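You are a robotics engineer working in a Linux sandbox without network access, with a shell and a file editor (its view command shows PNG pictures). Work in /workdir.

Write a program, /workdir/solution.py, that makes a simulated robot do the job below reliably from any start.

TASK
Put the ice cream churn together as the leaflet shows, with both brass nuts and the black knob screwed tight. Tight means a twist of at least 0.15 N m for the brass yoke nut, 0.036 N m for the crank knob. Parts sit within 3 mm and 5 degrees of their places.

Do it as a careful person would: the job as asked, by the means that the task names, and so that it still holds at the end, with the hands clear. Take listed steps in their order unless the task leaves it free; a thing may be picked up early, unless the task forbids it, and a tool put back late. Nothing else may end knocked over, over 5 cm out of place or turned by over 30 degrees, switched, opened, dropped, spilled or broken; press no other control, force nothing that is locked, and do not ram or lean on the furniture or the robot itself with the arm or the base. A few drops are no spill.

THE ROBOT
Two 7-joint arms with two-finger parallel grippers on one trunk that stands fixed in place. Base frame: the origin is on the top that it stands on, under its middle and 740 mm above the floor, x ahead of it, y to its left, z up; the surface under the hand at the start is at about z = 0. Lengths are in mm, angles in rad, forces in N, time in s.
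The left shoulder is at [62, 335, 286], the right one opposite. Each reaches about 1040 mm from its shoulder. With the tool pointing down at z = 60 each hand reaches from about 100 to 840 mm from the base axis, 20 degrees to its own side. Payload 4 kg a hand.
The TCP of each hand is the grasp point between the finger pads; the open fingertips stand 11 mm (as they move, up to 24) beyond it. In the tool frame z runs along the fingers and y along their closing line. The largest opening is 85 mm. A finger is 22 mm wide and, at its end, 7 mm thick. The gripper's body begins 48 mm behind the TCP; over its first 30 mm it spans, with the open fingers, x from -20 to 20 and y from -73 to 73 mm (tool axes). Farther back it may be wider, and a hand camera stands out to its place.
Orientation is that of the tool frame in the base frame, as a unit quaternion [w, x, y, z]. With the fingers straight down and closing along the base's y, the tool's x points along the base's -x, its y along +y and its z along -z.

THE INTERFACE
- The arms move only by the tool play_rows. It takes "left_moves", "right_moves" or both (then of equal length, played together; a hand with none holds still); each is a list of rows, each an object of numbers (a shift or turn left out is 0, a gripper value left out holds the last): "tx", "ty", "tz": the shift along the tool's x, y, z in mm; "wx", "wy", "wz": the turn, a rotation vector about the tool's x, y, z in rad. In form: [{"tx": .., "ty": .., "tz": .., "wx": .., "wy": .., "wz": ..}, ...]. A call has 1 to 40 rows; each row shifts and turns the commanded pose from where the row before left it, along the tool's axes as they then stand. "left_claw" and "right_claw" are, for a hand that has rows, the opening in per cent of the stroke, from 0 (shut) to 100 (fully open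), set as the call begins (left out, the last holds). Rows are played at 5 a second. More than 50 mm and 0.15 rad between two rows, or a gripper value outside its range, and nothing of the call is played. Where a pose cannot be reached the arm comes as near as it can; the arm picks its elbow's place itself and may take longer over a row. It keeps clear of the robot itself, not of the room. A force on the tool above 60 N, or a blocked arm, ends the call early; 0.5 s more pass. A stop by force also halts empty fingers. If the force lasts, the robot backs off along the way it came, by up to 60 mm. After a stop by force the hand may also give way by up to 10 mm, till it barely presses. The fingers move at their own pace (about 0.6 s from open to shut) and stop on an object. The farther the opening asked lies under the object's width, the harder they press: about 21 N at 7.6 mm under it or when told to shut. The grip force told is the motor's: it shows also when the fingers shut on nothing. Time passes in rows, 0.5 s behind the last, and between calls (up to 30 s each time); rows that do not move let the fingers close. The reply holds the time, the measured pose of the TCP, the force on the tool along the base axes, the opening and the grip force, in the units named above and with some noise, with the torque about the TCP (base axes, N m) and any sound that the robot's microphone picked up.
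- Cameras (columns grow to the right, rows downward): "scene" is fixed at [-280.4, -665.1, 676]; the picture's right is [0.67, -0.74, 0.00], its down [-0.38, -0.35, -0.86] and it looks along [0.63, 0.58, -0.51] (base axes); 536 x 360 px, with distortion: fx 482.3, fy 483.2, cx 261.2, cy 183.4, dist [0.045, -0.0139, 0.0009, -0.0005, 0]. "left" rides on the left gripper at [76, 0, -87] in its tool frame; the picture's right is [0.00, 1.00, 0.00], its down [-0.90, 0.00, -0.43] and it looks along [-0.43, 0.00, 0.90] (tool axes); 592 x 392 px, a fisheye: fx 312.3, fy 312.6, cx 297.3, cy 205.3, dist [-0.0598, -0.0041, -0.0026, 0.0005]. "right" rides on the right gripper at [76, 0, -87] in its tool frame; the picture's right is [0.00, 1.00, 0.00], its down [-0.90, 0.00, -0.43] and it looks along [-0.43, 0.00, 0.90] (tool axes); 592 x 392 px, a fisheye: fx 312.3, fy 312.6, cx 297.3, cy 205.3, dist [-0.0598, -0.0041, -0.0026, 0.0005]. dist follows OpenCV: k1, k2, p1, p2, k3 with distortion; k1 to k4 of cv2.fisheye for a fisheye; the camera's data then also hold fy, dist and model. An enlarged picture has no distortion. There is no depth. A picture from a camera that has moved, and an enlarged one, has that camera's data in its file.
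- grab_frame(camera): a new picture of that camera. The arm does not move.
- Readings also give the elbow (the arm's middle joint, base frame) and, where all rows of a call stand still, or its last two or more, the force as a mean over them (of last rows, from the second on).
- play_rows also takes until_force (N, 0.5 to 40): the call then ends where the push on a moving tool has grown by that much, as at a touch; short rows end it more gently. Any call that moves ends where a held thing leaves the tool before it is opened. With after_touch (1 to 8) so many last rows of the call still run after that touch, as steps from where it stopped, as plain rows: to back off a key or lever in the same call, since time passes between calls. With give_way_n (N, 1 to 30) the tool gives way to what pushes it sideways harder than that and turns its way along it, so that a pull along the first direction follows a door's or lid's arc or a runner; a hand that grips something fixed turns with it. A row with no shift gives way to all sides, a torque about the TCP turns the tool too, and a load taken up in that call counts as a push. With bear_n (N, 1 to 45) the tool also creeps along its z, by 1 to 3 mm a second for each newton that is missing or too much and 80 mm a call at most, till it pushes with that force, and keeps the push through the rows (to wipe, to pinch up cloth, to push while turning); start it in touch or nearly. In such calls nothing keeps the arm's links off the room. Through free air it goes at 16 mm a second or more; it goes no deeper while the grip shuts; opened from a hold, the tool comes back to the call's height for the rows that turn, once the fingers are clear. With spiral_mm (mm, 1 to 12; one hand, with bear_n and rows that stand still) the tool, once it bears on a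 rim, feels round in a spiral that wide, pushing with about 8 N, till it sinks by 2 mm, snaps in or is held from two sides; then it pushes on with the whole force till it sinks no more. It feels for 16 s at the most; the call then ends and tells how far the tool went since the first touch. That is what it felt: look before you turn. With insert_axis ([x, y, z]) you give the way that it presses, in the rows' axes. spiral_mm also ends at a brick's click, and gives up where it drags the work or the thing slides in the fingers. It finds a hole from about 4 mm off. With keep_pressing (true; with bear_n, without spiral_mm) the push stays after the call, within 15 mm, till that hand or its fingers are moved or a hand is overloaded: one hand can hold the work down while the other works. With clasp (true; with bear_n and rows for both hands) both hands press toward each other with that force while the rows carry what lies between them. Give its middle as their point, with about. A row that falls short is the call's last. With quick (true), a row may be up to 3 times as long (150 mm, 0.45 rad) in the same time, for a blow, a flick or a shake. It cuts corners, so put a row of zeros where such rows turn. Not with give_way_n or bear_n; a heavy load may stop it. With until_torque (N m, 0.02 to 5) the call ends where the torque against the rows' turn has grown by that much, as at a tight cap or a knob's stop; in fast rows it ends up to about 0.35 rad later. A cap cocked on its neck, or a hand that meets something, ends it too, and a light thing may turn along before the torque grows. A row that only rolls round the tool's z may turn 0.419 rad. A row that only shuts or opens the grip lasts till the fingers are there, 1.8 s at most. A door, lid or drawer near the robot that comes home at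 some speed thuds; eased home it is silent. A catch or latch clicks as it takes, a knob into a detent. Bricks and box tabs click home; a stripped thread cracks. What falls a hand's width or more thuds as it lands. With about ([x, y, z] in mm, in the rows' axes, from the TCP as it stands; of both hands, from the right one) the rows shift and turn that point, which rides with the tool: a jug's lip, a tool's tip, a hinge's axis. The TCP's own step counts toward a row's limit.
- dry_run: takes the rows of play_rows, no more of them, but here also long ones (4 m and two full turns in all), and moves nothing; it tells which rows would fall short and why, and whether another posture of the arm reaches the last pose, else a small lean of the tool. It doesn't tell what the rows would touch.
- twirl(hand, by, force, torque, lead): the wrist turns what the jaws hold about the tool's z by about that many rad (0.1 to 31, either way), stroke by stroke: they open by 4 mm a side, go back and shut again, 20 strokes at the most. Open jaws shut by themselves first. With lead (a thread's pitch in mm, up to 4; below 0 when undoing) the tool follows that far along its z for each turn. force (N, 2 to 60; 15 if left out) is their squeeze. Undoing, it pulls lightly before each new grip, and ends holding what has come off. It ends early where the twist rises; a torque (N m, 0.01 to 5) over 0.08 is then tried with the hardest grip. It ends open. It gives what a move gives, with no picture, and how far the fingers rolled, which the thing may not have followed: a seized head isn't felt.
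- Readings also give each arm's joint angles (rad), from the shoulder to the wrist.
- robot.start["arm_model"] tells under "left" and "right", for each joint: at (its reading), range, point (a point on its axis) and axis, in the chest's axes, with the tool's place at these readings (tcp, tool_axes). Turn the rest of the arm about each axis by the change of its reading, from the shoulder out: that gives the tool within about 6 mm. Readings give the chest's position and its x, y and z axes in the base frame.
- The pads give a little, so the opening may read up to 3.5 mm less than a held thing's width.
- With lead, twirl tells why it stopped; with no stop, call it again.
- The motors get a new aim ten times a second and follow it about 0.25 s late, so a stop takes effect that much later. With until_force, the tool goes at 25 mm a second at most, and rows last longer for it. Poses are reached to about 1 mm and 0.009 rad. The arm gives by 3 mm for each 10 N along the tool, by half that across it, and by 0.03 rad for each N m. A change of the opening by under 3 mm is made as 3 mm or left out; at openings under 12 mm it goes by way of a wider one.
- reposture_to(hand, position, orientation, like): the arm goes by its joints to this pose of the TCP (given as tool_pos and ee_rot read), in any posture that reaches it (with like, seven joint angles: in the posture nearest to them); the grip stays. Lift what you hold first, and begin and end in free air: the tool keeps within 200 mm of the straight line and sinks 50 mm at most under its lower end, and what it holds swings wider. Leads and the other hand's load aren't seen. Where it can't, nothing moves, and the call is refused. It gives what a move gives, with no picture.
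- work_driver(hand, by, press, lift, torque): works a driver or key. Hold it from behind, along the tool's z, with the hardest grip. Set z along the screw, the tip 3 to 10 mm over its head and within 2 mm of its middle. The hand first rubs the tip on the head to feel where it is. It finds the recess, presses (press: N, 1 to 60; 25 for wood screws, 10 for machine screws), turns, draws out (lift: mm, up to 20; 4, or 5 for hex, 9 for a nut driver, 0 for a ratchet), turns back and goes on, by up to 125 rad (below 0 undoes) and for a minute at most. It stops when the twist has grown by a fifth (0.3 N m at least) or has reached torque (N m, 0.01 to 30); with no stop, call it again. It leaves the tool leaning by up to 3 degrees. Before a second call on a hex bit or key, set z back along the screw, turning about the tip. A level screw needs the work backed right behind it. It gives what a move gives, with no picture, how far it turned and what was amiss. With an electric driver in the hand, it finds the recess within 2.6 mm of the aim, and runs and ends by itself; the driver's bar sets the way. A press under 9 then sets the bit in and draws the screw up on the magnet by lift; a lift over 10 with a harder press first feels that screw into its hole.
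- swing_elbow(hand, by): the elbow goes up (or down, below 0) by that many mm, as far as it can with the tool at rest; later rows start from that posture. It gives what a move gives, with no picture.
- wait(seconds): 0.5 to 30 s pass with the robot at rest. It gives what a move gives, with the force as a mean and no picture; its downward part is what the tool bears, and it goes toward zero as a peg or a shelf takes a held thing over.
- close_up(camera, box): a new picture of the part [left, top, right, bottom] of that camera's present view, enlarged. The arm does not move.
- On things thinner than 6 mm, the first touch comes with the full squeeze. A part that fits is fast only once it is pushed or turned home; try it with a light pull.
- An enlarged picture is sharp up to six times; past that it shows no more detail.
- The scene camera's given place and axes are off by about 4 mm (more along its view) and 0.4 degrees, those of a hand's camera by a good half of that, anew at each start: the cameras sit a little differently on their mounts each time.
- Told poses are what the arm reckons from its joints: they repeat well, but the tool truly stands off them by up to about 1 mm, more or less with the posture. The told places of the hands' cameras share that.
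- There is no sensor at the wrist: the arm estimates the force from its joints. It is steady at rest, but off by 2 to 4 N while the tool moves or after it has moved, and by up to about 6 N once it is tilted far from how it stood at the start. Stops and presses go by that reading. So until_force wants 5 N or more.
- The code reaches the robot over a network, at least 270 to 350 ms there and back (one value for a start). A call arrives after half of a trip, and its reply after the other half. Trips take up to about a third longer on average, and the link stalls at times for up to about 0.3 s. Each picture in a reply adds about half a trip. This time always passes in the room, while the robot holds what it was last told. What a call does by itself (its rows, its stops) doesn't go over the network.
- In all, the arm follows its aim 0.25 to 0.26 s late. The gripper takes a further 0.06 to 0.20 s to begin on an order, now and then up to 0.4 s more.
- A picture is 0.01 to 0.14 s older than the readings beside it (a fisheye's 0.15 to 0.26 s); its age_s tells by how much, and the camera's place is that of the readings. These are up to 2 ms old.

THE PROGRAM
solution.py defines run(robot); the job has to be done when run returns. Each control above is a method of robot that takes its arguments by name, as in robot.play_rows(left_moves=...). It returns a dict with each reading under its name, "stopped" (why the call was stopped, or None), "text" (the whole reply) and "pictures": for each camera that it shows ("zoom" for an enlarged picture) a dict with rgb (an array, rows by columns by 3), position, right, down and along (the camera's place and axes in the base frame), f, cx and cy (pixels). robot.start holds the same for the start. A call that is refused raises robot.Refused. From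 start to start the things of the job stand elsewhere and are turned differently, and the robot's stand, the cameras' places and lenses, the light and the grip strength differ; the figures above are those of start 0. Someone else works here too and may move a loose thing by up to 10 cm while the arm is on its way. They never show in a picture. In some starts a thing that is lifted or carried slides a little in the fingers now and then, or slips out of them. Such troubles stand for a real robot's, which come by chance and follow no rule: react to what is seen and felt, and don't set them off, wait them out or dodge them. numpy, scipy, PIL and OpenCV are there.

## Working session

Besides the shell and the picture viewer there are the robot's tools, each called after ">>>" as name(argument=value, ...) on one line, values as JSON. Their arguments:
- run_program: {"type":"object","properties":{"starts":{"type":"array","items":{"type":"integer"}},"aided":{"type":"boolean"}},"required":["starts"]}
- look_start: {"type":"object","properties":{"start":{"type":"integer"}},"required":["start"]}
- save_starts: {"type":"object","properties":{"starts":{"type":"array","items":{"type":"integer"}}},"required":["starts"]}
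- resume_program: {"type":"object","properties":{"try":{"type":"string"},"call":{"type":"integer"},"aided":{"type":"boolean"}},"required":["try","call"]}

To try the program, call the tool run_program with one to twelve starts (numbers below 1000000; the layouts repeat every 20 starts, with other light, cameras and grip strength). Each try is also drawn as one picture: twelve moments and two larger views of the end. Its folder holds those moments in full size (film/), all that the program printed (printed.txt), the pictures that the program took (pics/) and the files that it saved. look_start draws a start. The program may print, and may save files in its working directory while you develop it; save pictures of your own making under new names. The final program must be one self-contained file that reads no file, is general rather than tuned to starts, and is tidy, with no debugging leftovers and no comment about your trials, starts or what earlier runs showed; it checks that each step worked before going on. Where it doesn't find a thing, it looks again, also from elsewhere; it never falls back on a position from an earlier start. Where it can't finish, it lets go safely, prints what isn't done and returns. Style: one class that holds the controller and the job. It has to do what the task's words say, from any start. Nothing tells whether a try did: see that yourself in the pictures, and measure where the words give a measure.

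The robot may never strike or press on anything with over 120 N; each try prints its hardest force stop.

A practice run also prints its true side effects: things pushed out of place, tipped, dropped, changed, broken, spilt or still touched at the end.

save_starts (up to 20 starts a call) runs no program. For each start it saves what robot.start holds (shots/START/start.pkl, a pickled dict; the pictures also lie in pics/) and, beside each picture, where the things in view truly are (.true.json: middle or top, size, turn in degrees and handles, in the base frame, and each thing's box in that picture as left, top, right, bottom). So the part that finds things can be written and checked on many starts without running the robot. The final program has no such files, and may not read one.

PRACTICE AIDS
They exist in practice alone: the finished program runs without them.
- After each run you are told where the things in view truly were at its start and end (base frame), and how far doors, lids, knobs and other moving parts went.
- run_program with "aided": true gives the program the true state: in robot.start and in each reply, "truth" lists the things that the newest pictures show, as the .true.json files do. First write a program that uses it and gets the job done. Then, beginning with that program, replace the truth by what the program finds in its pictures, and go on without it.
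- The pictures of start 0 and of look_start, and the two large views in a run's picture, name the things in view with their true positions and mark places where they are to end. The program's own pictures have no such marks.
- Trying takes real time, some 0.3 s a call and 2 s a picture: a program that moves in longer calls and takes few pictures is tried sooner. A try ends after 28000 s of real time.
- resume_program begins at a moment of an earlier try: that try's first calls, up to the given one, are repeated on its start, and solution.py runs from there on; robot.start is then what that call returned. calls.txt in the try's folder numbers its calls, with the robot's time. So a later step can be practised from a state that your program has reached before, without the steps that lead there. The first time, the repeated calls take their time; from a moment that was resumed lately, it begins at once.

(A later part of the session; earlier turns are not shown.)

```bash
cd /workdir && sed -n 1,480p src/f_job.py
```

```text
# ---------------------------------------------------------------- the job

ORDER = ("can", "dasher", "cover", "yoke", *NUTS, "crank", "knob")

# For each part: the height of its foot when it is put in place, and when it first meets the churn.
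SEATS = {"can": (14, 144), "dasher": (18, 144), "cover": (116, 183), "yoke": (124, 164),
         NUTS[0]: (136, 144), NUTS[1]: (136, 144), "crank": (159, 183), "knob": (175.3, 183)}
SCREWED_DOWN = {NUTS[0]: 129.5, NUTS[1]: 129.5, "knob": 171.2}
LEVEL_DOUBT = (0.003, 0.003, 0.1, 3, 3, 0.7)
ALL_ROUND = np.arange(0, 360, 30) * DEG
FINE = (2, 1.2, 0.7, 0.4, 0.25, 0.25)
TRUNK = (-100, 0)


class ChurnBuilder:
    """Drives the robot and does the job. A step that goes wrong raises RuntimeError and is tried anew."""

    def __init__(self, robot):
        self.robot, self.state = robot, robot.start
        self.arms, self.cameras = {}, {}
        for hand in HANDS:
            picture = robot.start["pictures"][hand]
            self.arms[hand] = arm_layout(robot.start["arm_model"][hand], robot.start["chest position"])
            self.cameras[hand] = Record(lens=make_view(picture, None), offset=np.eye(4),
                                        mount=inverse(self.tool(hand)) @ told_pose(picture))
        self.things = catalogue()
        self.pillars = robot_shape([arm.shoulder for arm in self.arms.values()]).cloud
        self.stud, self.stud_sides = stud_shape(), {}
        self.mounted, self.offered = set(), set()
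        self.load = self.holder = None
        self.parked, self.mishaps = set(), dict.fromkeys(HANDS, 0)
        self.first_views = []

    # ------------------------------------------------------------ the arms

    def call(self, name, **arguments):
        reply = getattr(self.robot, name)(**arguments)
        if "clock" in reply:
            self.state = reply
        return reply

    def tool(self, hand):
        w, x, y, z = self.state[hand + "_ee_rot"]
        return frame(*Rotation.from_quat([x, y, z, w]).as_matrix().T, self.state[hand + "_tool_pos"])

    def opening(self, hand):
        return self.state[hand + "_gripper_width"]

    def joints(self, hand):
        return np.array(self.state[hand + "_joint angles"])

    def carries(self, hand):
        return self.load is not None and self.load.hand == hand

    def free_hands(self):
        return [hand for hand in HANDS if not self.carries(hand) and hand != self.holder]

    def play(self, hand, rows, opening=None, **options):
        """Plays rows. Tells whether a touch ended them."""
        if opening is not None:
            options[hand + "_claw"] = float(np.clip(100 * opening / WIDE_OPEN, 0, 100))
        self.parked.discard(hand)
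        for first in range(0, len(rows), 40):
            reply = self.call("play_rows", **{hand + "_moves": rows[first:first + 40]}, **options)
            short = "out of reach" in reply["text"]
            if reply["stopped"] or short:
                break
        self.check_load(hand, reply["stopped"])
        if short or reply["stopped"] and not options.keys() & {"until_force", "bear_n"}:
            raise RuntimeError(f"the {hand} arm stopped short: {reply['stopped'] or 'out of reach'}")
        return bool(reply["stopped"])

    def check_load(self, hand, stopped):
        if self.carries(hand):
            if stopped:
                self.call("wait", seconds=0.5)
            if self.opening(hand) < self.load.site.width - 5:
                name, self.load = self.load.name, None
                raise RuntimeError(f"the {name} slipped out of the fingers")

    def move(self, hand, *goals, step=45, **options):
        """Goes in straight lines through the goals."""
        poses = [self.tool(hand)]
        for goal in goals:
            if not np.allclose(goal, poses[-1], atol=1e-3):
                poses += between(poses[-1], goal, step)
        return len(poses) > 1 and self.play(hand, rows_through(poses), **options)

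    def roll(self, hand, angle, **options):
        count = int(abs(angle) / 0.41) + 1
        self.play(hand, [{"wz": float(angle / count)}] * count, **options)

    def set_fingers(self, hand, opening):
        self.play(hand, [{}], opening)

    def feel_down(self, hand, *goals):
        """Goes slowly through the goals, on a way that should be free."""
        if self.move(hand, *goals, until_force=12):
            self.move(hand, shift(0, 0, 8) @ self.tool(hand))
            raise RuntimeError(f"the {hand} hand met something on its way")

    def others(self, *skipped):
        """The things whose places are known, but for the boards and those skipped."""
        return [(item.body, item.pose, 0.5) for name, item in self.things.items()
                if item.pose is not None and name not in (*BOARDS, *skipped)]

    def boards(self):
        return [self.things[name].pose for name in BOARDS if self.things[name].pose is not None]

    def scene(self, *skipped, extra=()):
        clouds = [apply(pose, body.cloud) for body, pose, _ in self.others(*skipped)]
        cloud = np.vstack([self.pillars, *extra, *clouds])
        return Record(cloud=cloud, columns=cloud.T.astype(np.float32, "C"), tree=cKDTree(cloud), boards=self.boards())

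    def cargo(self, name, held):
        cloud = self.things[name].body.cloud
        return apply(held, cloud[::len(cloud) // 400 + 1])

    def effort(self, hand, tools):
        """What it costs a hand to go to each of these poses."""
        tools, start = np.asarray(tools), self.tool(hand)
        swing = np.array([angle_between(start, tool) for tool in tools])
        far = np.abs(tools[:, 1, 3] - self.arms[hand].shoulder[1]) / 400
        return strain(self.arms[hand], tools) + 0.15 * swing + far + 0.7 * (hand in self.parked)

    def can_follow(self, hand, poses):
        rows = rows_through([self.tool(hand), *poses])
        return "would fall short" not in self.call("dry_run", **{hand + "_moves": rows})["text"]

    def travel(self, plan, may_swing=True):
        """Takes a hand up, across and down to the plan's goal, if from there it can go on through
        the poses that the plan holds under `then`, and up again."""
        hand, arm, tool, scene = plan.hand, self.arms[plan.hand], self.tool(plan.hand), self.scene()
        load = self.cargo(self.load.name, self.load.held) if self.carries(hand) else None
        width = self.opening(hand) if plan.opening is None else plan.opening
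        exits = ways_out(scene, arm, tool, self.opening(hand), load)[1] or [[tool, raised(tool, CEILING, width, load)]]
        room, entries = ways_out(scene, arm, plan.goal, width, load)
        if room < -1:
            return False
        onward = [*plan.then, *(shift(0, 0, 80) @ pose for pose in plan.then[-1:])]

        def winding(path):
            roll = sum(row["wz"] for row in rows_through(path))
            return max(abs(self.joints(hand)[6] + arm.senses[6] * roll), 2) + 0.1 * abs(roll)

        for out, back in product(exits, entries):
            paths = [way_across(scene, arm, out[-1], back[-1], width, load, long_way) for long_way in (False, True)]
            for path in sorted(filter(None, paths), key=winding):
                if self.can_follow(hand, [*out[1:], *path[:-1:3], path[-1], *back[::-1], *onward]):
                    self.move(hand, *out, path[0], step=25)
                    self.move(hand, *path[1:], opening=plan.opening, step=45 if load is None else 23)
                    return self.descend(plan, back)
        up, over = (raised(paths[-1][-1], CEILING + 120, width, load) for paths in (exits, entries))
        return (may_swing and self.swing(hand, [*exits[-1], up], [over, *entries[-1][::-1], *onward])
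                and self.descend(plan, entries[-1]))

    def descend(self, plan, way_out):
        """Follows a way out backwards, feeling for anything in the way."""
        self.move(plan.hand, way_out[-1])
        if plan.opening is not None and abs(self.opening(plan.hand) - plan.opening) > 2.5:
            self.set_fingers(plan.hand, plan.opening)
        if not np.allclose(way_out[-1], plan.goal):
            self.feel_down(plan.hand, *way_out[-2::-1])
        return True

    def swing(self, hand, rise, path):
        """Lifts a hand, and takes it by its joints to the start of a path, in a posture that suits all of that."""
        joints, room = postures(self.arms[hand], path)
        room = room.min(0) * (np.abs(np.diff(joints, axis=0)).max((0, 2)) < 3)
        if room.max() <= 0 or not self.can_follow(hand, rise[1:]):
            return False
        self.move(hand, *rise, step=25)
        cost = 0.1 * np.abs(joints[0] - self.joints(hand)).sum(-1) + norm(joints[0, :, :6:2])
        like = joints[0, (cost - 4 * np.minimum(room, 0.5) + 100 * (room <= 0)).argmin()]
        return self.reposture(hand, path[0], like) and self.can_follow(hand, path[1:])

    def reposture(self, hand, goal, like):
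        x, y, z, w = Rotation.from_matrix(goal[:3, :3]).as_quat().tolist()
        try:
            self.call("reposture_to", hand=hand, position=goal[:3, 3].tolist(), orientation=[w, x, y, z],
                      like=like.tolist())
        except self.robot.Refused:
            return False
        self.check_load(hand, self.state["stopped"])
        return norm(self.tool(hand)[:3, 3] - goal[:3, 3]) < 5

    def park(self, hand):
        """Takes a hand out of the way, to its own side, and there unwinds the arm's rolling joints."""
        if hand in self.parked or hand == self.holder:
            return
        side = np.sign(self.arms[hand].shoulder[1])
        for place, yaw in product(((480, 540, 400), (320, 560, 390)), (-150, 150, 90, -90)):
            goal = pointing_down(np.multiply(place, (1, side, 1)), side * yaw * DEG)
            if self.travel(Record(hand=hand, goal=goal, then=(), opening=None if self.carries(hand) else WIDE_OPEN)):
                plain = min(postures(self.arms[hand], [goal])[0][0], key=lambda joints: norm(joints[:6:2]))
                for _ in range(3):
                    if norm((plain - self.joints(hand))[:6:2]) > 1:
                        self.reposture(hand, goal, plain)
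                self.parked.add(hand)
                return
        raise RuntimeError(f"the {hand} hand finds no way aside")

    def reach_first(self, plans, tries=10):
        """Travels to the goal of the first plan that works out, with the other hand out of the way."""
        failed = []
        for _, plan in plans:
            if any(plan.hand == other.hand and angle_between(plan.goal, other.goal) < 0.4
                   and norm(plan.goal[:3, 3] - other.goal[:3, 3]) < 130 for other in failed):
                continue
            self.park(HANDS[plan.hand == HANDS[0]])
            if self.travel(plan, may_swing=not self.carries(plan.hand)):
                return plan
            failed.append(plan)
            if len(failed) == tries:
                break
        for plan in failed:
            if self.carries(plan.hand) and self.travel(plan):
                return plan
        return None

    # ------------------------------------------------------------ looking

    def picture(self, hand, centre, radius=None, settle=True):
        """A hand camera's enlarged view of a ball, or a wide one round its centre."""
        if settle:
            self.call("wait", seconds=0.5)
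        camera, tool = self.cameras[hand], self.tool(hand)
        camera.lens.pose = tool @ camera.mount @ camera.offset
        size = np.array(camera.lens.image.shape[1::-1])
        half = 135
        if radius is not None:
            span = np.arcsin(min(1, radius / norm(centre - camera.lens.pose[:3, 3])))
            half = np.clip(camera.lens.focal[0] * span, 50, 170)
        middle = np.clip(project(camera.lens, np.array([centre], float))[0], half, size - half)
        box = [int(edge) for edge in (*(middle - half), *(middle + half))]
        picture = self.call("close_up", camera=hand, box=box)["pictures"]["zoom"]
        fingers = hand_shape(hand_boxes(self.opening(hand))[:5])
        view = make_view(picture, told_pose(picture) @ camera.offset, [(fingers, tool, 0.5)])
        view.told, view.hand = told_pose(picture), hand
        return view

    def face(self, eye, target, hands=None, yaws=range(0, 360, 30)):
        """Brings the camera of a free hand to the eye point, facing the target. Gives that hand."""
        scene, options = self.scene(), []
        sight = unit(np.subtract(target, eye))
        for hand in hands or self.free_hands():
            for yaw, pitch in product(yaws, (-15, 0, 15, 30, 45)):
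                tool = pointing_down((0, 0, 0), yaw * DEG, pitch * DEG)
                x, y, z = sight @ tool[:3, :3]
                ahead, aside = np.arctan2(-x, z) / DEG, np.arcsin(y) / DEG
                if 0 < ahead < 33 and abs(aside) < 20:
                    tool[:3, 3] = eye - apply(tool, self.cameras[hand].mount[:3, 3])
                    cost = (abs(ahead - 16) + abs(aside)) / 35 + abs(pitch) / 60 + self.effort(hand, [tool])[0]
                    options.append((cost, Record(hand=hand, goal=tool, then=(), opening=WIDE_OPEN)))
        plans = cheapest_first(options, lambda plan: crowding(clearance(scene, plan.goal, WIDE_OPEN) - 5))
        plan = self.reach_first(plans, 4)
        return plan and plan.hand

    def survey(self, attempt=0):
        """Wide views of the whole table, from other places at each further attempt."""
        rows, views = ((300, 440), (480, 230), (350, 560))[attempt % 3], []
        for k, y in enumerate(range(-380, 541, 80)):
            spot = np.array([rows[k % 2], y, 0.0])
            if hand := self.face(spot + 448 * Z, spot):
                views.append(self.picture(hand, spot))
        if len(views) < 2:
            raise RuntimeError("the hands cannot get a view of the table")
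        return views

    def set_up(self):
        """Finds the pail, learns from it how the cameras sit, and finds everything else."""
        self.clear_hands()
        views = self.first_views = self.survey(bool(self.first_views))
        self.take_stock(views, ("pail", "leaflet"))
        pail = self.things["pail"]
        if pail.pose is None:
            raise RuntimeError("the pail is not to be seen")
        for hand in sorted(HANDS, key=self.parked.__contains__):
            centre, round_views = apply(pail.pose, (0, 0, 100)), []
            for yaw in (45, 135, 225, 315):
                if self.face(centre - 76 * compass(yaw * DEG) + 265 * Z, centre, [hand], [yaw]):
                    round_views.append(self.picture(hand, centre, 115))
            pose, offset = calibrate(pail.body, with_lugs(pail.pose, round_views), round_views)
            if len(round_views) < 3 or agreement(pail.body, pose, round_views)[0] < 0.6:
                raise RuntimeError("the pail is not where it was")
            self.cameras[hand].offset = offset
            self.note("pail", pose)
        for view in views:
            view.pose = view.told @ self.cameras[view.hand].offset
        self.things["leaflet"].pose = None
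        self.take_stock(views, ("leaflet", "basket", *BOARDS))
        self.take_stock(views, [name for name in self.things if name in ORDER])

    def loose_things(self):
        return [name for name in self.things if name not in self.mounted and not (self.load and self.load.name == name)]

    def note(self, name, pose):
        """Notes a thing's pose. What is mounted goes along with a pail that has moved."""
        item = self.things[name]
        if name == "pail":
            old = pose if item.pose is None else item.pose
            pose = upright(pose[:3, 3] * (1, 1, 0), heading(old) + wrap(heading(pose) - heading(old), np.pi))
            step = pose @ inverse(old)
            if norm(pose[:3, 3] - old[:3, 3]) + 90 * abs(heading(step)) > 3:
                for part in self.mounted:
                    self.things[part].pose = step @ self.things[part].pose
        item.pose = pose

    def still_there(self, name, views):
        """Whether the views leave no doubt that a thing is where it was, or hardly show that place."""
        item, others = self.things[name], self.others(name)
        views = [view for view in views if in_picture(view, project(view, apply(item.pose, [item.body.centre])), 30)[0]
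                 and len(visible_edges(item.body, item.pose, view, others)) > 25]
        if len(views) < 2:
            return True
        if name == "pail":
            return self.follow_pail(item.pose, views)
        return best_fit(item.body, [item.pose], views, (0.05, 0.05, 0.1, 3, 3, 2) if item.grips else LEVEL_DOUBT,
                        others)[1] > 0.3

    def follow_pail(self, start, views):
        """Notes the pail's pose if it is near this start; its lugs, or the yoke on them, tell its heading."""
        pail, yoke = self.things["pail"], self.things["yoke"].body
        loose = self.others("pail", *self.mounted)
        starts = [start, *(shift(8 * compass(angle * DEG)) @ start for angle in range(0, 360, 60))]
        pose = best_fit(pail.body, starts, views, LEVEL_DOUBT, loose)[0]
        if "yoke" in self.mounted:
            starts = [pose @ upright(Z * LUG_TOP, spin * DEG) for spin in range(0, 180, 3)]
            scores = np.array([agreement(yoke, seat, views, loose, 1.5)[0] for seat in starts])
            seat = best_fit(yoke, [starts[0], starts[scores.argmax()]], views, LEVEL_DOUBT, loose)[0]
            pose = upright(pose[:3, 3], heading(seat))
        else:
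            pose = fit(pail.body, with_lugs(pose, views), views, LEVEL_DOUBT, loose)
        mounted = [(self.things[name].body, pose @ inverse(pail.pose) @ self.things[name].pose, 0.5)
                   for name in self.mounted]
        found = agreement(pail.body, pose, views, loose + mounted)[0] > 0.36
        if found:
            self.note("pail", pose)
        return found

    def take_stock(self, views, names, wanted=None):
        """Searches the views for those of the things that are not where they were, hardest for the one wanted."""
        gone = [name for name in names if self.things[name].pose is None or not self.still_there(name, views)]
        if not gone:
            return
        for name in set(gone) - {"pail"}:
            self.things[name].pose = None
        volume = edge_volume(views)
        for name in gone:
            item, others = self.things[name], self.others(name, *(self.mounted if name == "pail" else ()))
            if name in BOARDS:
                others += [(item.body, pose, 0.5) for pose in self.boards()]
            boards = self.boards() if item.grips else ()
            pose, score = search(volume, views, item, item.rests, others, boards)
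            if name == wanted and score < 0.85:
                fresh = [changes(view, self.first_views) for view in views]
                fallen = search(edge_volume(fresh), fresh, item, item.rests + tumbles(item), others, boards)
                if fallen[1] > min(score, 0.6):
                    pose, score = fallen
            if score > 0.48:
                self.note(name, pose)
                if name == "pail":
                    self.follow_pail(pose, views)

    def look_round(self, name):
        """Close and wide views of a thing from three sides."""
        item, others = self.things[name], self.others(name)
        centre, close, wide = apply(item.pose, item.body.centre), [], []
        top = centre + Z * (apply(item.pose, item.body.corners)[:, 2].max() - centre[2])
        for side in (90, 180, 270, 0, 135, 315, 225, 45):
            eye = centre + 75 * compass(side * DEG) + Z * max(345 - centre[2], 2.2 * item.body.radius)
            if any(hidden(body.solids, apply(inverse(pose), [top]), apply(inverse(pose), eye), 0)[0]
                   for body, pose, _ in others if name not in self.mounted):
                continue
            if hand := self.face(eye, centre):
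                close.append(self.picture(hand, centre, item.body.radius + 12))
                wide.append(self.picture(hand, centre, settle=False))
            if len(close) == 3:
                break
        return close, wide

    def inspect(self, name):
        """Measures a thing's pose from close by, and sees whether its neighbours are still there.
        Tells whether it was where it was thought to be."""
        close, wide = self.look_round(name)
        if len(close) < 2:
            self.rule_out(name)
            return False
        neighbours = [other for other in self.loose_things() if other != name and self.things[other].pose is not None
                      and (other == "pail" or self.things[other].grips)]
        if not all([self.still_there(other, wide) for other in neighbours]):
            self.take_stock(self.survey(), self.loose_things())
            return False
        if name in self.mounted:
            self.anchor(close, wide)
        pose, score = self.measure(name, close)
        if score > 0.38:
            self.note(name, pose)
            if name == "can" and name not in self.mounted:
                self.find_mouth(close)
            return True
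        self.rule_out(name)
        self.take_stock(wide, [name], name)
        return False

    def anchor(self, close, wide):
        """Corrects each close view's pose by where the wide view taken with it shows the pail."""
        pail = self.things["pail"]
        for near, far in zip(close, wide):
            seen = fit(pail.body, pail.pose, [far], (0.01, 0.01, 0.01, 2, 2, 2), self.others("pail"))
            near.pose = pail.pose @ inverse(seen) @ near.pose

    def rule_out(self, name):
        item = self.things[name]
        item.ruled_out, item.pose = [item.pose, *item.ruled_out[:1]], None
        self.mounted.discard(name)

    def find_mouth(self, views):
        """Tells the can's ends apart: their outlines are alike, but the closed one looks plain."""
        can, others = self.things["can"], self.others("can")
        disc = np.vstack([circle(radius, 108, sides=24) for radius in (6, 12, 17, 21)])
        ways = sorted((can.pose, can.pose @ turn(X * np.pi, 54 * Z)), key=lambda pose: pose[0, 2] - 3 * pose[2, 2])
        for pose, other in (ways, ways[::-1]):
            if pose[2, 2] < 0.8:
                end = apply(pose, 108 * Z)
                hand = self.face(end + 220 * pose[:3, 2] + 300 * Z, end)
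                views = [self.picture(hand, end, 80)] if hand else []
            seen = [fit(can.body, pose, [view], (0.01, 0.01, 0.01, 2, 2, 1), others) for view in views]
            contrasts = [contrast(view, apply(where, disc), others) for view, where in zip(views, seen)]
            if any(contrasts):
                can.pose = pose if max(contrasts) > 0.14 else other
                return

    def measure(self, name, views):
        """A part's pose in the views and how well it fits them; level if that fits as well."""
        item, others = self.things[name], self.others(name)
        starts = [item.pose]
        if name == "crank" and item.pose[2, 3] > LUG_TOP:
            starts = [item.pose @ turn(Z * spin * DEG) for spin in range(0, 360, 15)]
        elif name in SCREWED_DOWN and item.pose[2, 3] > LUG_TOP:
            starts += [shift(0, 0, z - item.pose[2, 3]) @ item.pose for z in (SCREWED_DOWN[name], SEATS[name][0])]
        doubt = (0.15, 0.15, 0.15, 4, 4, 4)
        pose, score = best_fit(item.body, starts, views, doubt, others)
        if name not in self.mounted and name not in ("can", "dasher") and item.pose[2, 3] < LUG_TOP:
            rivals = [fit(item.body, start, views, doubt, others) for start in other_ways_up(item, pose)]
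            rival = max(rivals, key=lambda rival: evidence(item.body, rival, views, others))
            if evidence(item.body, rival, views, others) > 1.1 * evidence(item.body, pose, views, others):
                pose, score = rival, agreement(item.body, rival, views, others)[0]
        if abs(pose[2, 2]) > 0.97:
            level = turn(swing_between(pose[:3, 2], Z * pose[2, 2]), apply(pose, item.body.centre)) @ pose
            level = fit(item.body, level, views, (0.002, 0.002, 0.1, 3, 3, 3), others)
            if agreement(item.body, level, views, others)[0] > score - 0.02:
                pose = level
        foot = apply(pose, item.body.corners)[:, 2].min()
        floor = BOARD_TOP if foot > BOARD_TOP / 2 + 1 else 0
        if abs(foot - floor) < 4 and name not in self.mounted:
            pose = shift(0, 0, floor - foot) @ pose
        return pose, score

    def locate(self, name):
        """Makes sure where a part is, searching the table and its place on the churn if need be."""
        item, try_seat = self.things[name], name in self.offered
        for attempt in range(5):
            if item.pose is None and try_seat and attempt:
                item.pose, try_seat = self.seat(name)[0], False
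            elif item.pose is None:
                self.take_stock(self.survey(attempt), self.loose_things(), name)
            if item.pose is not None and self.inspect(name):
                item.ruled_out = []
                return
        raise RuntimeError(f"the {name} is not to be found")

    def look_in_hand(self):
        """Measures how the load sits in the fingers. Gives how far it is from what was thought, in mm."""
        load, body = self.load, self.things[self.load.name].body
        before = self.tool(load.hand) @ load.held
        view = self.picture(load.hand, apply(before, body.centre), body.radius + 8)
        tool, others = self.tool(load.hand), self.others()
        before = tool @ load.held
        closing, axis = tool[:3, 1], before[:3, 2]
```

```bash
cd /workdir && sed -n 480,944p src/f_job.py
```

```text
        closing, axis = tool[:3, 1], before[:3, 2]
        across = unit(np.cross(closing, axis))
        pads = frame(across, closing, np.cross(across, closing), apply(tool, Z * (fingertip(load.site.width) - 8)))
        middle = apply(before, body.centre)
        best = fit(body, before, [view], doubt_about(pads, (0.015, 0.04, 0.1, 2, 0.4, 2), middle), others, FINE)
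        best_score = agreement(body, best, [view], others)[0] + 0.04
        doubt = doubt_about(pads, (0.08, 0.08, 0.1, 2, 0.6, 2), middle)
        slides = [(cant, pitch, 0, 0, 0) for cant, pitch in product((0, -0.2, 0.2), (0, -0.15, 0.15, -0.3, 0.3))]
        slides += [(0, 0, 0, x, z) for x, z in product((0, -4, 4), (-8, -4, 3))]
        slides += [(0, 0, spin, 0, 0) for spin in (-0.2, 0.2)]
        for *angles, x, z in slides:
            start = pads @ shift(x, 0, z) @ turn(angles) @ inverse(pads) @ before
            pose = fit(body, start, [view], doubt, others, FINE)
            score = agreement(body, pose, [view], others)[0]
            if score > best_score:
                best, best_score = pose, score
        load.held = inverse(tool) @ best
        return norm(apply(best, body.corners) - apply(before, body.corners)).max()

    # ------------------------------------------------------------ taking and putting

    def pick(self, name):
        """Takes hold of a part. Gives the plan that it followed, or None if there is no room for any."""
        item = self.things[name]
        for hand in HANDS:
            if np.abs(self.joints(hand)[:6:2]).max() > 2:
                self.park(hand)
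        plan = self.reach_first(self.pick_plans(name))
        if plan is None:
            return None
        hand, others = plan.hand, self.others(name)
        view = self.picture(hand, apply(item.pose, item.body.centre), item.body.radius + 8)
        pose = fit(item.body, item.pose, [view], (0.01, 0.01, 0.05, 2, 2, 0.4), others)
        if agreement(item.body, pose, [view], others)[0] < 0.3:
            raise RuntimeError(f"the {name} is no longer where it was")
        self.move(hand, pose @ plan.grasp.tool @ shift(0, 0, -RUN_UP + 8))
        self.feel_down(hand, pose @ plan.grasp.tool)
        self.set_fingers(hand, 0)
        if not -4.5 < self.opening(hand) - plan.grasp.site.width < 3:
            self.let_go(hand, plan.opening)
            raise RuntimeError(f"the fingers did not shut on the {name} as they should")
        self.load, plan.load.origin, item.pose = plan.load, pose, None
        self.mounted.discard(name)
        return plan

    def pick_plans(self, name):
        item, scene = self.things[name], self.scene(name)
        sides, options, known = list(approaches(item)), [], {}
        for hand in HANDS if sides else ():
            for side, effort in zip(sides, self.effort(hand, [side.tool for side in sides])):
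                cost = side.cost + effort + 5 * sum(angle_between(side.tool, tool) < 0.2 for tool in item.dead_ends)
                options.append((cost + 8, Record(hand=hand, side=side, direct=False)))
                if side.site.last and abs(side.pitch) < 31 * DEG:
                    options.append((cost + 4 * abs(side.pitch), Record(hand=hand, side=side, direct=True)))

        def grasp_cost(plan):
            grasp = plan.grasp = plan.side.grasp = plan.side.grasp or best_grasp(scene, item, plan.side)
            if grasp.cost == np.inf:
                return np.inf
            tool, held = item.pose @ grasp.tool, inverse(grasp.tool)
            plan.goal, plan.then, plan.opening = tool @ shift(0, 0, -RUN_UP), [tool], grasp.opening
            plan.load = Record(hand=plan.hand, name=name, site=grasp.site, held=held, origin=item.pose)
            if not ways_out(scene, self.arms[plan.hand], tool, grasp.site.width, self.cargo(name, held))[1]:
                return np.inf
            plan.least = 0 if plan.direct else next(iter(set_down_poses(item, plan.load)), (np.inf,))[0]
            return grasp.cost + plan.least

        def onward_cost(plan):
            key = plan.hand, plan.direct, (plan.grasp.tool if plan.grasp.site.ways else plan.grasp.place).tobytes()
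            if key not in known:
                plans = self.seat_plans if plan.direct else self.set_down_plans
                known[key] = next(plans(plan.load, scene), (np.inf,))[0]
            return known[key] - plan.least

        return cheapest_first(options, grasp_cost, onward_cost)

    def let_go(self, hand, opening):
        """Opens the fingers and draws them back."""
        if self.carries(hand):
            self.things[self.load.name].pose = self.tool(hand) @ self.load.held
            self.load = None
        self.set_fingers(hand, opening)
        self.move(hand, drawn_back(self.tool(hand)), step=20)

    def vantage(self, spots):
        """What it costs the better placed arm to reach down on each of the spots."""
        tools = [pointing_down((x, y, 40), np.pi) for x, y, _ in spots]
        return np.min([strain(arm, tools) for arm in self.arms.values()], axis=0)

    def set_down_plans(self, load, scene):
        item, middle = self.things[load.name], self.things["pail"].pose[1, 3]
        spots = np.array(list(product(range(180, 541, 40), middle + np.arange(-480, 481, 40), (0.0,))))
        footprint = np.vstack([circle(radius, 0, sides=12) for radius in (1, 16, min(item.body.radius, 50) + 5)])
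        floors = ground(scene.boards, spots[:, None] + footprint)
        room = cKDTree(scene.cloud[:, :2]).query(spots[:, :2])[0]
        free = (np.ptp(floors, axis=1) == 0) & (room > 60)
        spots, away = spots[free] + floors[free, :1] * Z, norm(spots[free, :2] - load.origin[:2, 3])
        costs = np.maximum(0, 130 - room[free]) / 40 + self.vantage(spots) + away / 400
        options = []
        for cost, pose in set_down_poses(item, load)[:4]:
            stays = (away < 100) * (abs(lean(pose) - lean(load.origin)) < 0.4)
            turned = [turn(Z * yaw) @ pose @ inverse(load.held) for yaw in ALL_ROUND]
            tools = [shift(spot) @ tool for spot, tool in product(spots, turned)]
            totals = np.repeat(cost + costs + 3 * stays, len(turned)) + self.effort(load.hand, tools)
            options += [(total, lowering(load.hand, tool)) for total, tool in zip(totals, tools) if total < np.inf]
        cargo, opening = self.cargo(load.name, load.held), load.site.width + SPARE
        return cheapest_first(options, lambda plan: crowding(min(
            clearance(scene, plan.goal, opening, cargo), least_room(scene, plan.then, opening)) - 10))

    def set_down(self):
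        """Stands the load on a free spot, upright if this grip allows, so that it can be taken anew."""
        load, item = self.load, self.things[self.load.name]
        hand, opening = load.hand, load.site.width + SPARE
        plan = self.reach_first(self.set_down_plans(load, self.scene()), 24)
        if plan is None:
            item.dead_ends.append(load.origin @ inverse(load.held))
            if abs(self.load_height() - load.origin[2, 3]) < 4:
                return self.let_go(hand, opening)
            if not (plan := self.reach_first([(0, lowering(hand, item.dead_ends[-1]))])):
                raise RuntimeError(f"there is no place to put the {load.name} down")
        wanted = plan.then[0] @ load.held
        self.look_in_hand()
        tool = wanted @ inverse(load.held)
        self.move(hand, shift(0, 0, 15) @ tool)
        self.move(hand, shift(0, 0, -6) @ tool, until_force=5)
        self.let_go(hand, opening)
        item.pose = wanted
        if lean(wanted) < item.steady + 0.01:
            item.pose = turn(swing_between(wanted[:3, 2], Z), apply(wanted, item.body.centre)) @ wanted

    def seat(self, name):
        """The pose in which a part goes in, and the turns about its axis that do as well."""
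        pail, height = self.things["pail"].pose, SEATS[name][0]
        turns = np.arange(0, 360, {"yoke": 180, "crank": 90}.get(name, 15)) * DEG
        if name in NUTS:
            return pail @ shift(self.stud_sides[name] * STUD_X, 0, height), turns
        if name in ("can", "yoke"):
            return pail @ shift(0, 0, height), turns
        support = self.things["can" if name in ("dasher", "cover") else "dasher"].pose
        place = apply(support, Z * (108 if name in ("dasher", "cover") else DASHER_TOP - 8))
        return upright((*place[:2], height), heading(support)), turns

    def seat_plans(self, load, scene):
        hand, name, site, held = load.hand, load.name, load.site, load.held
        seat, turns = self.seat(name)
        tools = [seat @ turn(Z * angle) @ inverse(held) for angle in turns]
        hover = shift(0, 0, SEATS[name][1] + 20 - SEATS[name][0])
        costs = self.effort(hand, tools) + strain(self.arms[hand], [hover @ tool for tool in tools])
        cargo, opening = self.cargo(name, held), site.width + SPARE
        options = [(cost, Record(hand=hand, goal=hover @ tool, opening=None, turn=angle,
                                 then=[hover @ tool @ shift(0, 45, 0), hover @ tool @ shift(0, -45, 0), tool]))
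                   for cost, tool, angle in zip(costs, tools, turns)]
        return cheapest_first(options, lambda plan: crowding(min(
            least_room(scene, plan.then[:2], site.width, cargo),
            least_room(scene, [plan.then[2], plan.then[2] @ shift(0, 0, -RUN_UP)], opening))))

    def sight_seat(self, name):
        """Measures, past the load, what it goes on to. Gives its seat and where it first engages."""
        hand, hover = self.load.hand, self.tool(self.load.hand)
        supports = {"can": ["pail"], "dasher": ["can"], "cover": ["can", "dasher"], "yoke": ["pail", "dasher"],
                    "crank": ["dasher"], "knob": ["dasher"]}.get(name, [])
        height, radius = {"can": (110, 115), "dasher": (122, 60), "cover": (150, 55), "yoke": (135, 115),
                          "crank": (170, 24), "knob": (175, 24)}.get(name, (138, 24))
        centre, views = np.array([*self.seat(name)[0][:2, 3], height]), []
        for side in (45, -45):
            self.move(hand, hover @ shift(0, side, 0))
            views.append(self.picture(hand, centre, radius))
            views[-1].blockers.append((self.things[name].body, self.tool(hand) @ self.load.held, 1.5))
        self.move(hand, hover)
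        scores = []
        for support in supports:
            item, others = self.things[support], self.others(support)
            starts = [item.pose @ turn(Z * spin * DEG) for spin in ((0, 22, -22, 45) if name == "crank" else (0,))]
            doubt = (0.01, 0.01, 0.2, 3, 3, 0.7) if support == "dasher" else LEVEL_DOUBT
            pose, score = best_fit(item.body, starts, views, doubt, others)
            scores.append(score)
            if score > 0.3:
                self.note(support, pose)
        seat = self.seat(name)[0]
        if name in NUTS:
            others = self.others("pail")
            stud = fit(self.stud, upright(seat[:3, 3] * (1, 1, 0)), views, (0.002, 0.002, 0.01, 2, 2, 1), others)
            scores.append(agreement(self.stud, stud, views, others)[0])
            seat[:2, 3] = apply(stud, Z * STUD_TOP)[:2]
        if scores[0] < 0.3:
            self.take_stock(self.survey(), self.loose_things())
            raise RuntimeError(f"the place for the {name} is not where it was")
        entry = apply(self.things["dasher"].pose, Z * DASHER_TOP) if name in ("cover", "yoke") else seat[:3, 3]
        return seat, entry

    def insert(self, name):
        """Brings the load to its seat on the churn and lets go of it there."""
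        load = self.load
        plan = self.reach_first(self.seat_plans(load, self.scene()))
        if plan is None:
            self.set_down()
            raise RuntimeError(f"the {name} cannot be mounted in this grip")
        hand, (height, meets) = load.hand, SEATS[name]
        self.offered.add(name)
        seat, entry = self.sight_seat(name)
        seat = seat @ turn(Z * plan.turn)

        def tool_at(place, z):
            return upright((*place[:2], z), heading(seat)) @ inverse(load.held)

        for _ in range(3):
            change = self.look_in_hand()
            self.move(hand, tool_at(entry, meets + 16))
            if change < 4:
                break
        halfway = (height + meets) / 2 + 3 * (meets - height > 20)
        way_in = tool_at(entry, meets - 6), tool_at(seat[:3, 3], halfway), tool_at(seat[:3, 3], height - 6)
        touched = self.move(hand, *way_in, until_force=7)
        if touched and self.load_height() > height + 3:
            down = (-Z @ self.tool(hand)[:3, :3]).tolist()
            self.play(hand, [{}] * 2, bear_n=6, spiral_mm=3, insert_axis=down)
            if self.load_height() > height + 3:
                self.move(hand, shift(0, 0, height - 6 - self.load_height()) @ self.tool(hand), until_force=7)
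        if not touched or abs(self.load_height() - height) > 3.5:
            self.move(hand, shift(0, 0, meets + 20 - self.load_height()) @ self.tool(hand), step=25)
            self.set_down()
            raise RuntimeError(f"the {name} did not go home")
        self.let_go(hand, load.site.width + SPARE)
        self.things[name].pose = seat
        self.mounted.add(name)

    def load_height(self):
        return (self.tool(self.load.hand) @ self.load.held)[2, 3]

    def in_place(self, name):
        """Whether a part, as last measured, sits where it belongs."""
        pose = inverse(self.things["pail"].pose) @ self.things[name].pose
        off = norm(pose[:2, 3] - (self.stud_sides.get(name, 0) * STUD_X, 0))
        low, high = SCREWED_DOWN.get(name, SEATS[name][0]), SEATS[name][0]
        slack, slant = {"can": (2.2, 3), "dasher": (5, 4), "yoke": (3, 3)}.get(name, (4, 10))
        if name == "yoke":
            off = max(off, STUD_X * abs(pose[1, 0]))
        return off < slack and lean(pose) < slant * DEG and low - 3.5 < pose[2, 3] < high + 3.5

    def push_plans(self, name):
        """Ways to sweep shut fingertips across a part's place that push it to where there is more room."""
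        scene, whole, cloud = self.scene(name), self.scene(), self.cargo(name, self.things[name].pose)
        middle, floor, options = cloud.mean(0), cloud[:, 2].min(), []
        for angle in ALL_ROUND:
            way = compass(angle)
            ahead, aside = ((cloud - middle) @ np.c_[way, np.cross(Z, way)]).T
            gaps = [scene.tree.query(cloud + step * way)[0].min() for step in (PUSH / 3, PUSH / 1.5, PUSH)]
            if min(gaps) < 1 or ground(scene.boards, middle + PUSH * way) > floor + 4:
                continue
            touch = middle + way * (ahead + 5 * np.maximum(0, np.abs(aside) - 8)).min()
            cost = min(5, self.vantage([middle + PUSH * way])[0]) + max(0, 60 - gaps[-1]) / 10
            for yaw, pitch, run_up in product((90, 270, 0, 180), (0, 25, -25, 45, -45), (16, 30)):
                tool = pointing_down(touch * (1, 1, 0), angle + yaw * DEG, pitch * DEG) @ shift(0, 0, -fingertip(0))
                tool = raised(tool, floor + 5, 0, None)
                goal, end = (shift(step * way) @ tool for step in (-run_up, PUSH - 9))
                options += [(cost + abs(pitch) / 45 + run_up / 30 + self.effort(hand, [goal])[0],
                             Record(hand=hand, goal=goal, then=[end], opening=0, way=way)) for hand in HANDS]
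        return cheapest_first(options, lambda plan: crowding(min(
            clearance(whole, plan.goal, 0), least_room(scene, between(plan.goal, plan.then[0], 12), 0))))

    def push_clear(self, name):
        """Pushes a part away from what is round it. If there is no way to, its place is in doubt."""
        item = self.things[name]
        if plan := self.reach_first(self.push_plans(name)):
            self.feel_down(plan.hand, plan.then[0])
            self.move(plan.hand, shift(-10 * plan.way) @ plan.then[0])
        item.pose = plan and shift(PUSH * plan.way) @ item.pose

    def mount(self, name):
        """One attempt to get a part into its place; it ends with the part seen there."""
        for _ in range(6):
            if self.load is not None and self.load.name != name:
                self.set_down()
            if self.load is None:
                self.locate(name)
                if name in NUTS and name not in self.stud_sides:
                    nearer = np.sign(apply(inverse(self.things["pail"].pose), self.things[name].pose[:3, 3])[0])
                    self.stud_sides[name] = -sum(self.stud_sides.values()) or nearer
                if self.in_place(name):
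                    self.mounted.add(name)
                    return
                if not (plan := self.pick(name)):
                    self.push_clear(name)
                    raise RuntimeError(f"no hand could get at the {name}")
                if not plan.direct:
                    self.set_down()
                    continue
            self.insert(name)
        raise RuntimeError(f"the {name} does not stay in its place")

    # ------------------------------------------------------------ screwing

    def turning_plans(self, place, yaws, sweeps, opening, scene, hands):
        """Ways to stand a hand upright at the place, at a yaw from which it can roll through one of the sweeps."""
        options = []
        for hand, yaw, (rank, sweep) in product(hands, yaws, enumerate(sweeps)):
            tool = pointing_down(place, yaw)
            arc = [tool @ turn(Z * angle) for angle in np.linspace(0, sweep, int(abs(sweep) / 0.6) + 2)[1:]]
            joints, room = postures(self.arms[hand], [tool, *arc])
            smooth = np.abs(np.diff(joints, axis=0)).max((0, 2)) < 3
            cramped = max(0, 0.45 - (room.min(0) * smooth).max())
            singular = max(0, 0.5 - np.abs(joints[0, :, 1]).min())    # upper arm nearly upright
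            cost = self.effort(hand, [tool])[0] + 4 * cramped + 10 * singular + 2 * (rank + self.mishaps[hand])
            options.append((cost, Record(hand=hand, goal=tool, then=arc, opening=opening, sweep=sweep)))
        return cheapest_first(options, lambda plan: crowding(least_room(scene, [plan.goal, *plan.then], opening)))

    def stand_over(self, place, yaws, sweeps, opening, scene):
        """Brings a free hand to where it can turn a part, with its elbow well clear of the trunk."""
        for _ in range(3):
            plan = self.reach_first(self.turning_plans(place, yaws, sweeps, opening, scene, self.free_hands()), 16)
            if plan is None:
                break
            if norm(np.subtract(self.state[plan.hand + "_elbow"][:2], TRUNK)) > 180:
                return plan
            self.mishaps[plan.hand] += 1
            self.park(plan.hand)
        raise RuntimeError("no hand has room to turn there")

    def spin_down(self, name):
        """Twists shut fingertips on a nut's top till it sinks no more: the yoke leaves no room to grip and turn."""
        top = apply(self.things[name].pose, 17 * Z)
        plan = self.stand_over(top + Z * (fingertip(0) + 6), ALL_ROUND, (4.7, 3.1, 1.6), 0, self.scene(name))
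        hand, start, turned, heights = plan.hand, plan.goal, [0.0], []
        while turned[-1] < 80 and len(heights) < 50:
            if not self.move(hand, shift(0, 0, -13) @ start, until_force=5):
                break
            heights.append(self.tool(hand)[2, 3])
            start = shift(0, 0, heights[-1] + 4 - start[2, 3]) @ start
            if turned[-1] > 12 and np.interp(turned[-1] - 12, turned, heights) < heights[-1] + 0.5:
                break
            sweep = min(plan.sweep, 2.7 - self.arms[hand].senses[6] * self.joints(hand)[6])
            self.roll(hand, sweep, bear_n=6)
            rolled = (heading(inverse(start) @ self.tool(hand)) + 0.5) % (2 * np.pi) - 0.5
            self.move(hand, start @ turn(Z * rolled))
            self.roll(hand, -rolled)
            turned.append(turned[-1] + rolled)
        self.move(hand, shift(0, 0, 15) @ start)

    def twist(self, hand, tries, start=None, **arguments):
        """Turns what is between the fingers, each time from the start pose if one is given.
        Tells whether it resisted with the torque asked twice running."""
        stops = 0
        for _ in range(tries):
            stopped = self.call("twirl", hand=hand, **arguments)["stopped"]
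            if stopped and "rose to the torque" not in stopped:
                self.mishaps[hand] += 1
                self.let_go(hand, 38 if self.opening(hand) > 15 else 0)
                raise RuntimeError(f"the turning was cut short: {stopped}")
            stops = stops + 1 if stopped else 0
            if start is not None:
                self.move(hand, start)
            if stops == 2:
                break
        return stops == 2

    def tighten_nut(self, name):
        item = self.things[name]
        for torque in (0.25, 0.23, 0.21, 0.2):
            for spin in range(3):
                if item.pose[2, 3] > SCREWED_DOWN[name] + 1.7 or (spin == 0 and torque < 0.24):
                    self.spin_down(name)
                    self.mount(name)
            place = apply(item.pose, Z * (5 + fingertip(27)))
            yaws = heading(self.things["pail"].pose) + np.array([15, 195]) * DEG
            plan = self.stand_over(place, yaws, (0.65,), 38, self.scene(name, "yoke", "pail"))
            tight = self.twist(plan.hand, 7, plan.goal, by=0.5, torque=torque, lead=1)
            self.let_go(plan.hand, 38)
            if tight:
                return
        raise RuntimeError(f"the {name} does not come tight")

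    def holder_plans(self, axis):
        """Ways to lay shut fingers in the handle's path, from the side, clear of a hand that turns the knob."""
        turner = hand_shape(hand_boxes(36), 12).cloud
        swept = [apply(pointing_down(axis + 36 * Z, yaw * DEG), turner) for yaw in range(0, 360, 20)]
        scene, options = self.scene(extra=swept), []
        for hand, side, slope, way in product(HANDS, np.arange(0, 360, 15) * DEG, (15, 25), (1, -1)):
            inward, along = -unit(compass(side) + np.tan(slope * DEG) * Z), way * np.cross(Z, compass(side))
            path = np.array([*axis[:2], 187]) + CRANK_REACH * compass(side)
            tool = frame(np.cross(along, inward), along, inward, path - (fingertip(0) - 10) * inward)
            plan = Record(hand=hand, goal=tool @ shift(0, 0, -RUN_UP), then=[tool], opening=0)
            options.append((self.effort(hand, [tool])[0], plan))
        return cheapest_first(options, lambda plan: crowding(least_room(scene, [plan.goal, *plan.then], 0)))

    def tighten_knob(self):
        """One hand stops the crank's handle while the other screws the knob down."""
        knob = self.things["knob"].pose[:3, 3]
        stop = self.reach_first(self.holder_plans(knob), 16)
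        if stop is None:
            raise RuntimeError("no hand can stop the crank")
        self.feel_down(stop.hand, stop.then[0])
        self.holder = stop.hand
        try:
            plan = self.stand_over(knob + Z * (12 + fingertip(26)), ALL_ROUND, (2.0,), 36, self.scene("knob"))
            tight = self.twist(plan.hand, 12, by=25, torque=0.15, lead=0.8)
            self.let_go(plan.hand, 36)
            self.park(plan.hand)
        finally:
            self.holder = None
        self.let_go(stop.hand, 0)
        if not tight:
            raise RuntimeError("the knob does not come tight")

    def tighten(self, name):
        """One attempt to screw a nut or the knob tight; it ends with the part seen screwed down."""
        self.mount(name)
        if name in NUTS:
            self.tighten_nut(name)
        else:
            self.tighten_knob()
        self.things[name].pose[2, 3] = SCREWED_DOWN[name]
        self.locate(name)
        if not self.in_place(name) or self.things[name].pose[2, 3] > SCREWED_DOWN[name] + 2.5:
            raise RuntimeError(f"the {name} is not down on its seat")

    def set_crank(self):
        """Turns the crank by its knob till it stands across the yoke, as in the leaflet."""
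        for _ in range(5):
            self.locate("crank")
            crank, knob = self.things["crank"], self.things["knob"].pose[:3, 3]
            angle = wrap(heading(crank.pose) - heading(self.things["pail"].pose) - np.pi / 2 - 1.2, np.pi) + 1.2
            if abs(angle) < 2 * DEG:
                return
            plan = self.stand_over(knob + Z * (14 + fingertip(26)), ALL_ROUND, (angle,), 34,
                                   self.scene("knob", "crank"))
            self.set_fingers(plan.hand, 0)
            self.roll(plan.hand, angle)
            crank.pose = crank.pose @ turn(-Z * angle)
            self.let_go(plan.hand, 34)
        raise RuntimeError("the crank does not stay across the yoke")

    # ------------------------------------------------------------ the whole

    def persist(self, step, *arguments, attempts=8):
        """Tries a step till it works. Tells whether it did."""
        for attempt in range(attempts):
            try:
                if attempt in (2, 4, 6):
                    self.clear_hands()
                step(*arguments)
                return True
            except (RuntimeError, ValueError, self.robot.Refused) as trouble:
                print(f"Setback: {trouble}.")
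        return False

    def clear_hands(self):
        if self.load is not None:
            self.set_down()
        for hand in HANDS:
            self.park(hand)

    def build(self):
        steps = [("find the parts", self.set_up, ())]
        for name in (*ORDER[:6], NUTS[0], *ORDER[6:]):
            verb, step = ("tighten", self.tighten) if name in SCREWED_DOWN else ("mount", self.mount)
            steps.append((f"{verb} the {name}", step, (name,)))
        steps.append(("set the crank across the yoke", self.set_crank, ()))
        while steps and self.persist(steps[0][1], *steps[0][2]):
            print(f"Done: {steps.pop(0)[0]}.")
        self.persist(self.clear_hands, attempts=3)
        print("Not done: " + "; ".join(step[0] for step in steps) + "." if steps else "The churn is put together.")


def run(robot):
    ChurnBuilder(robot).build()
```

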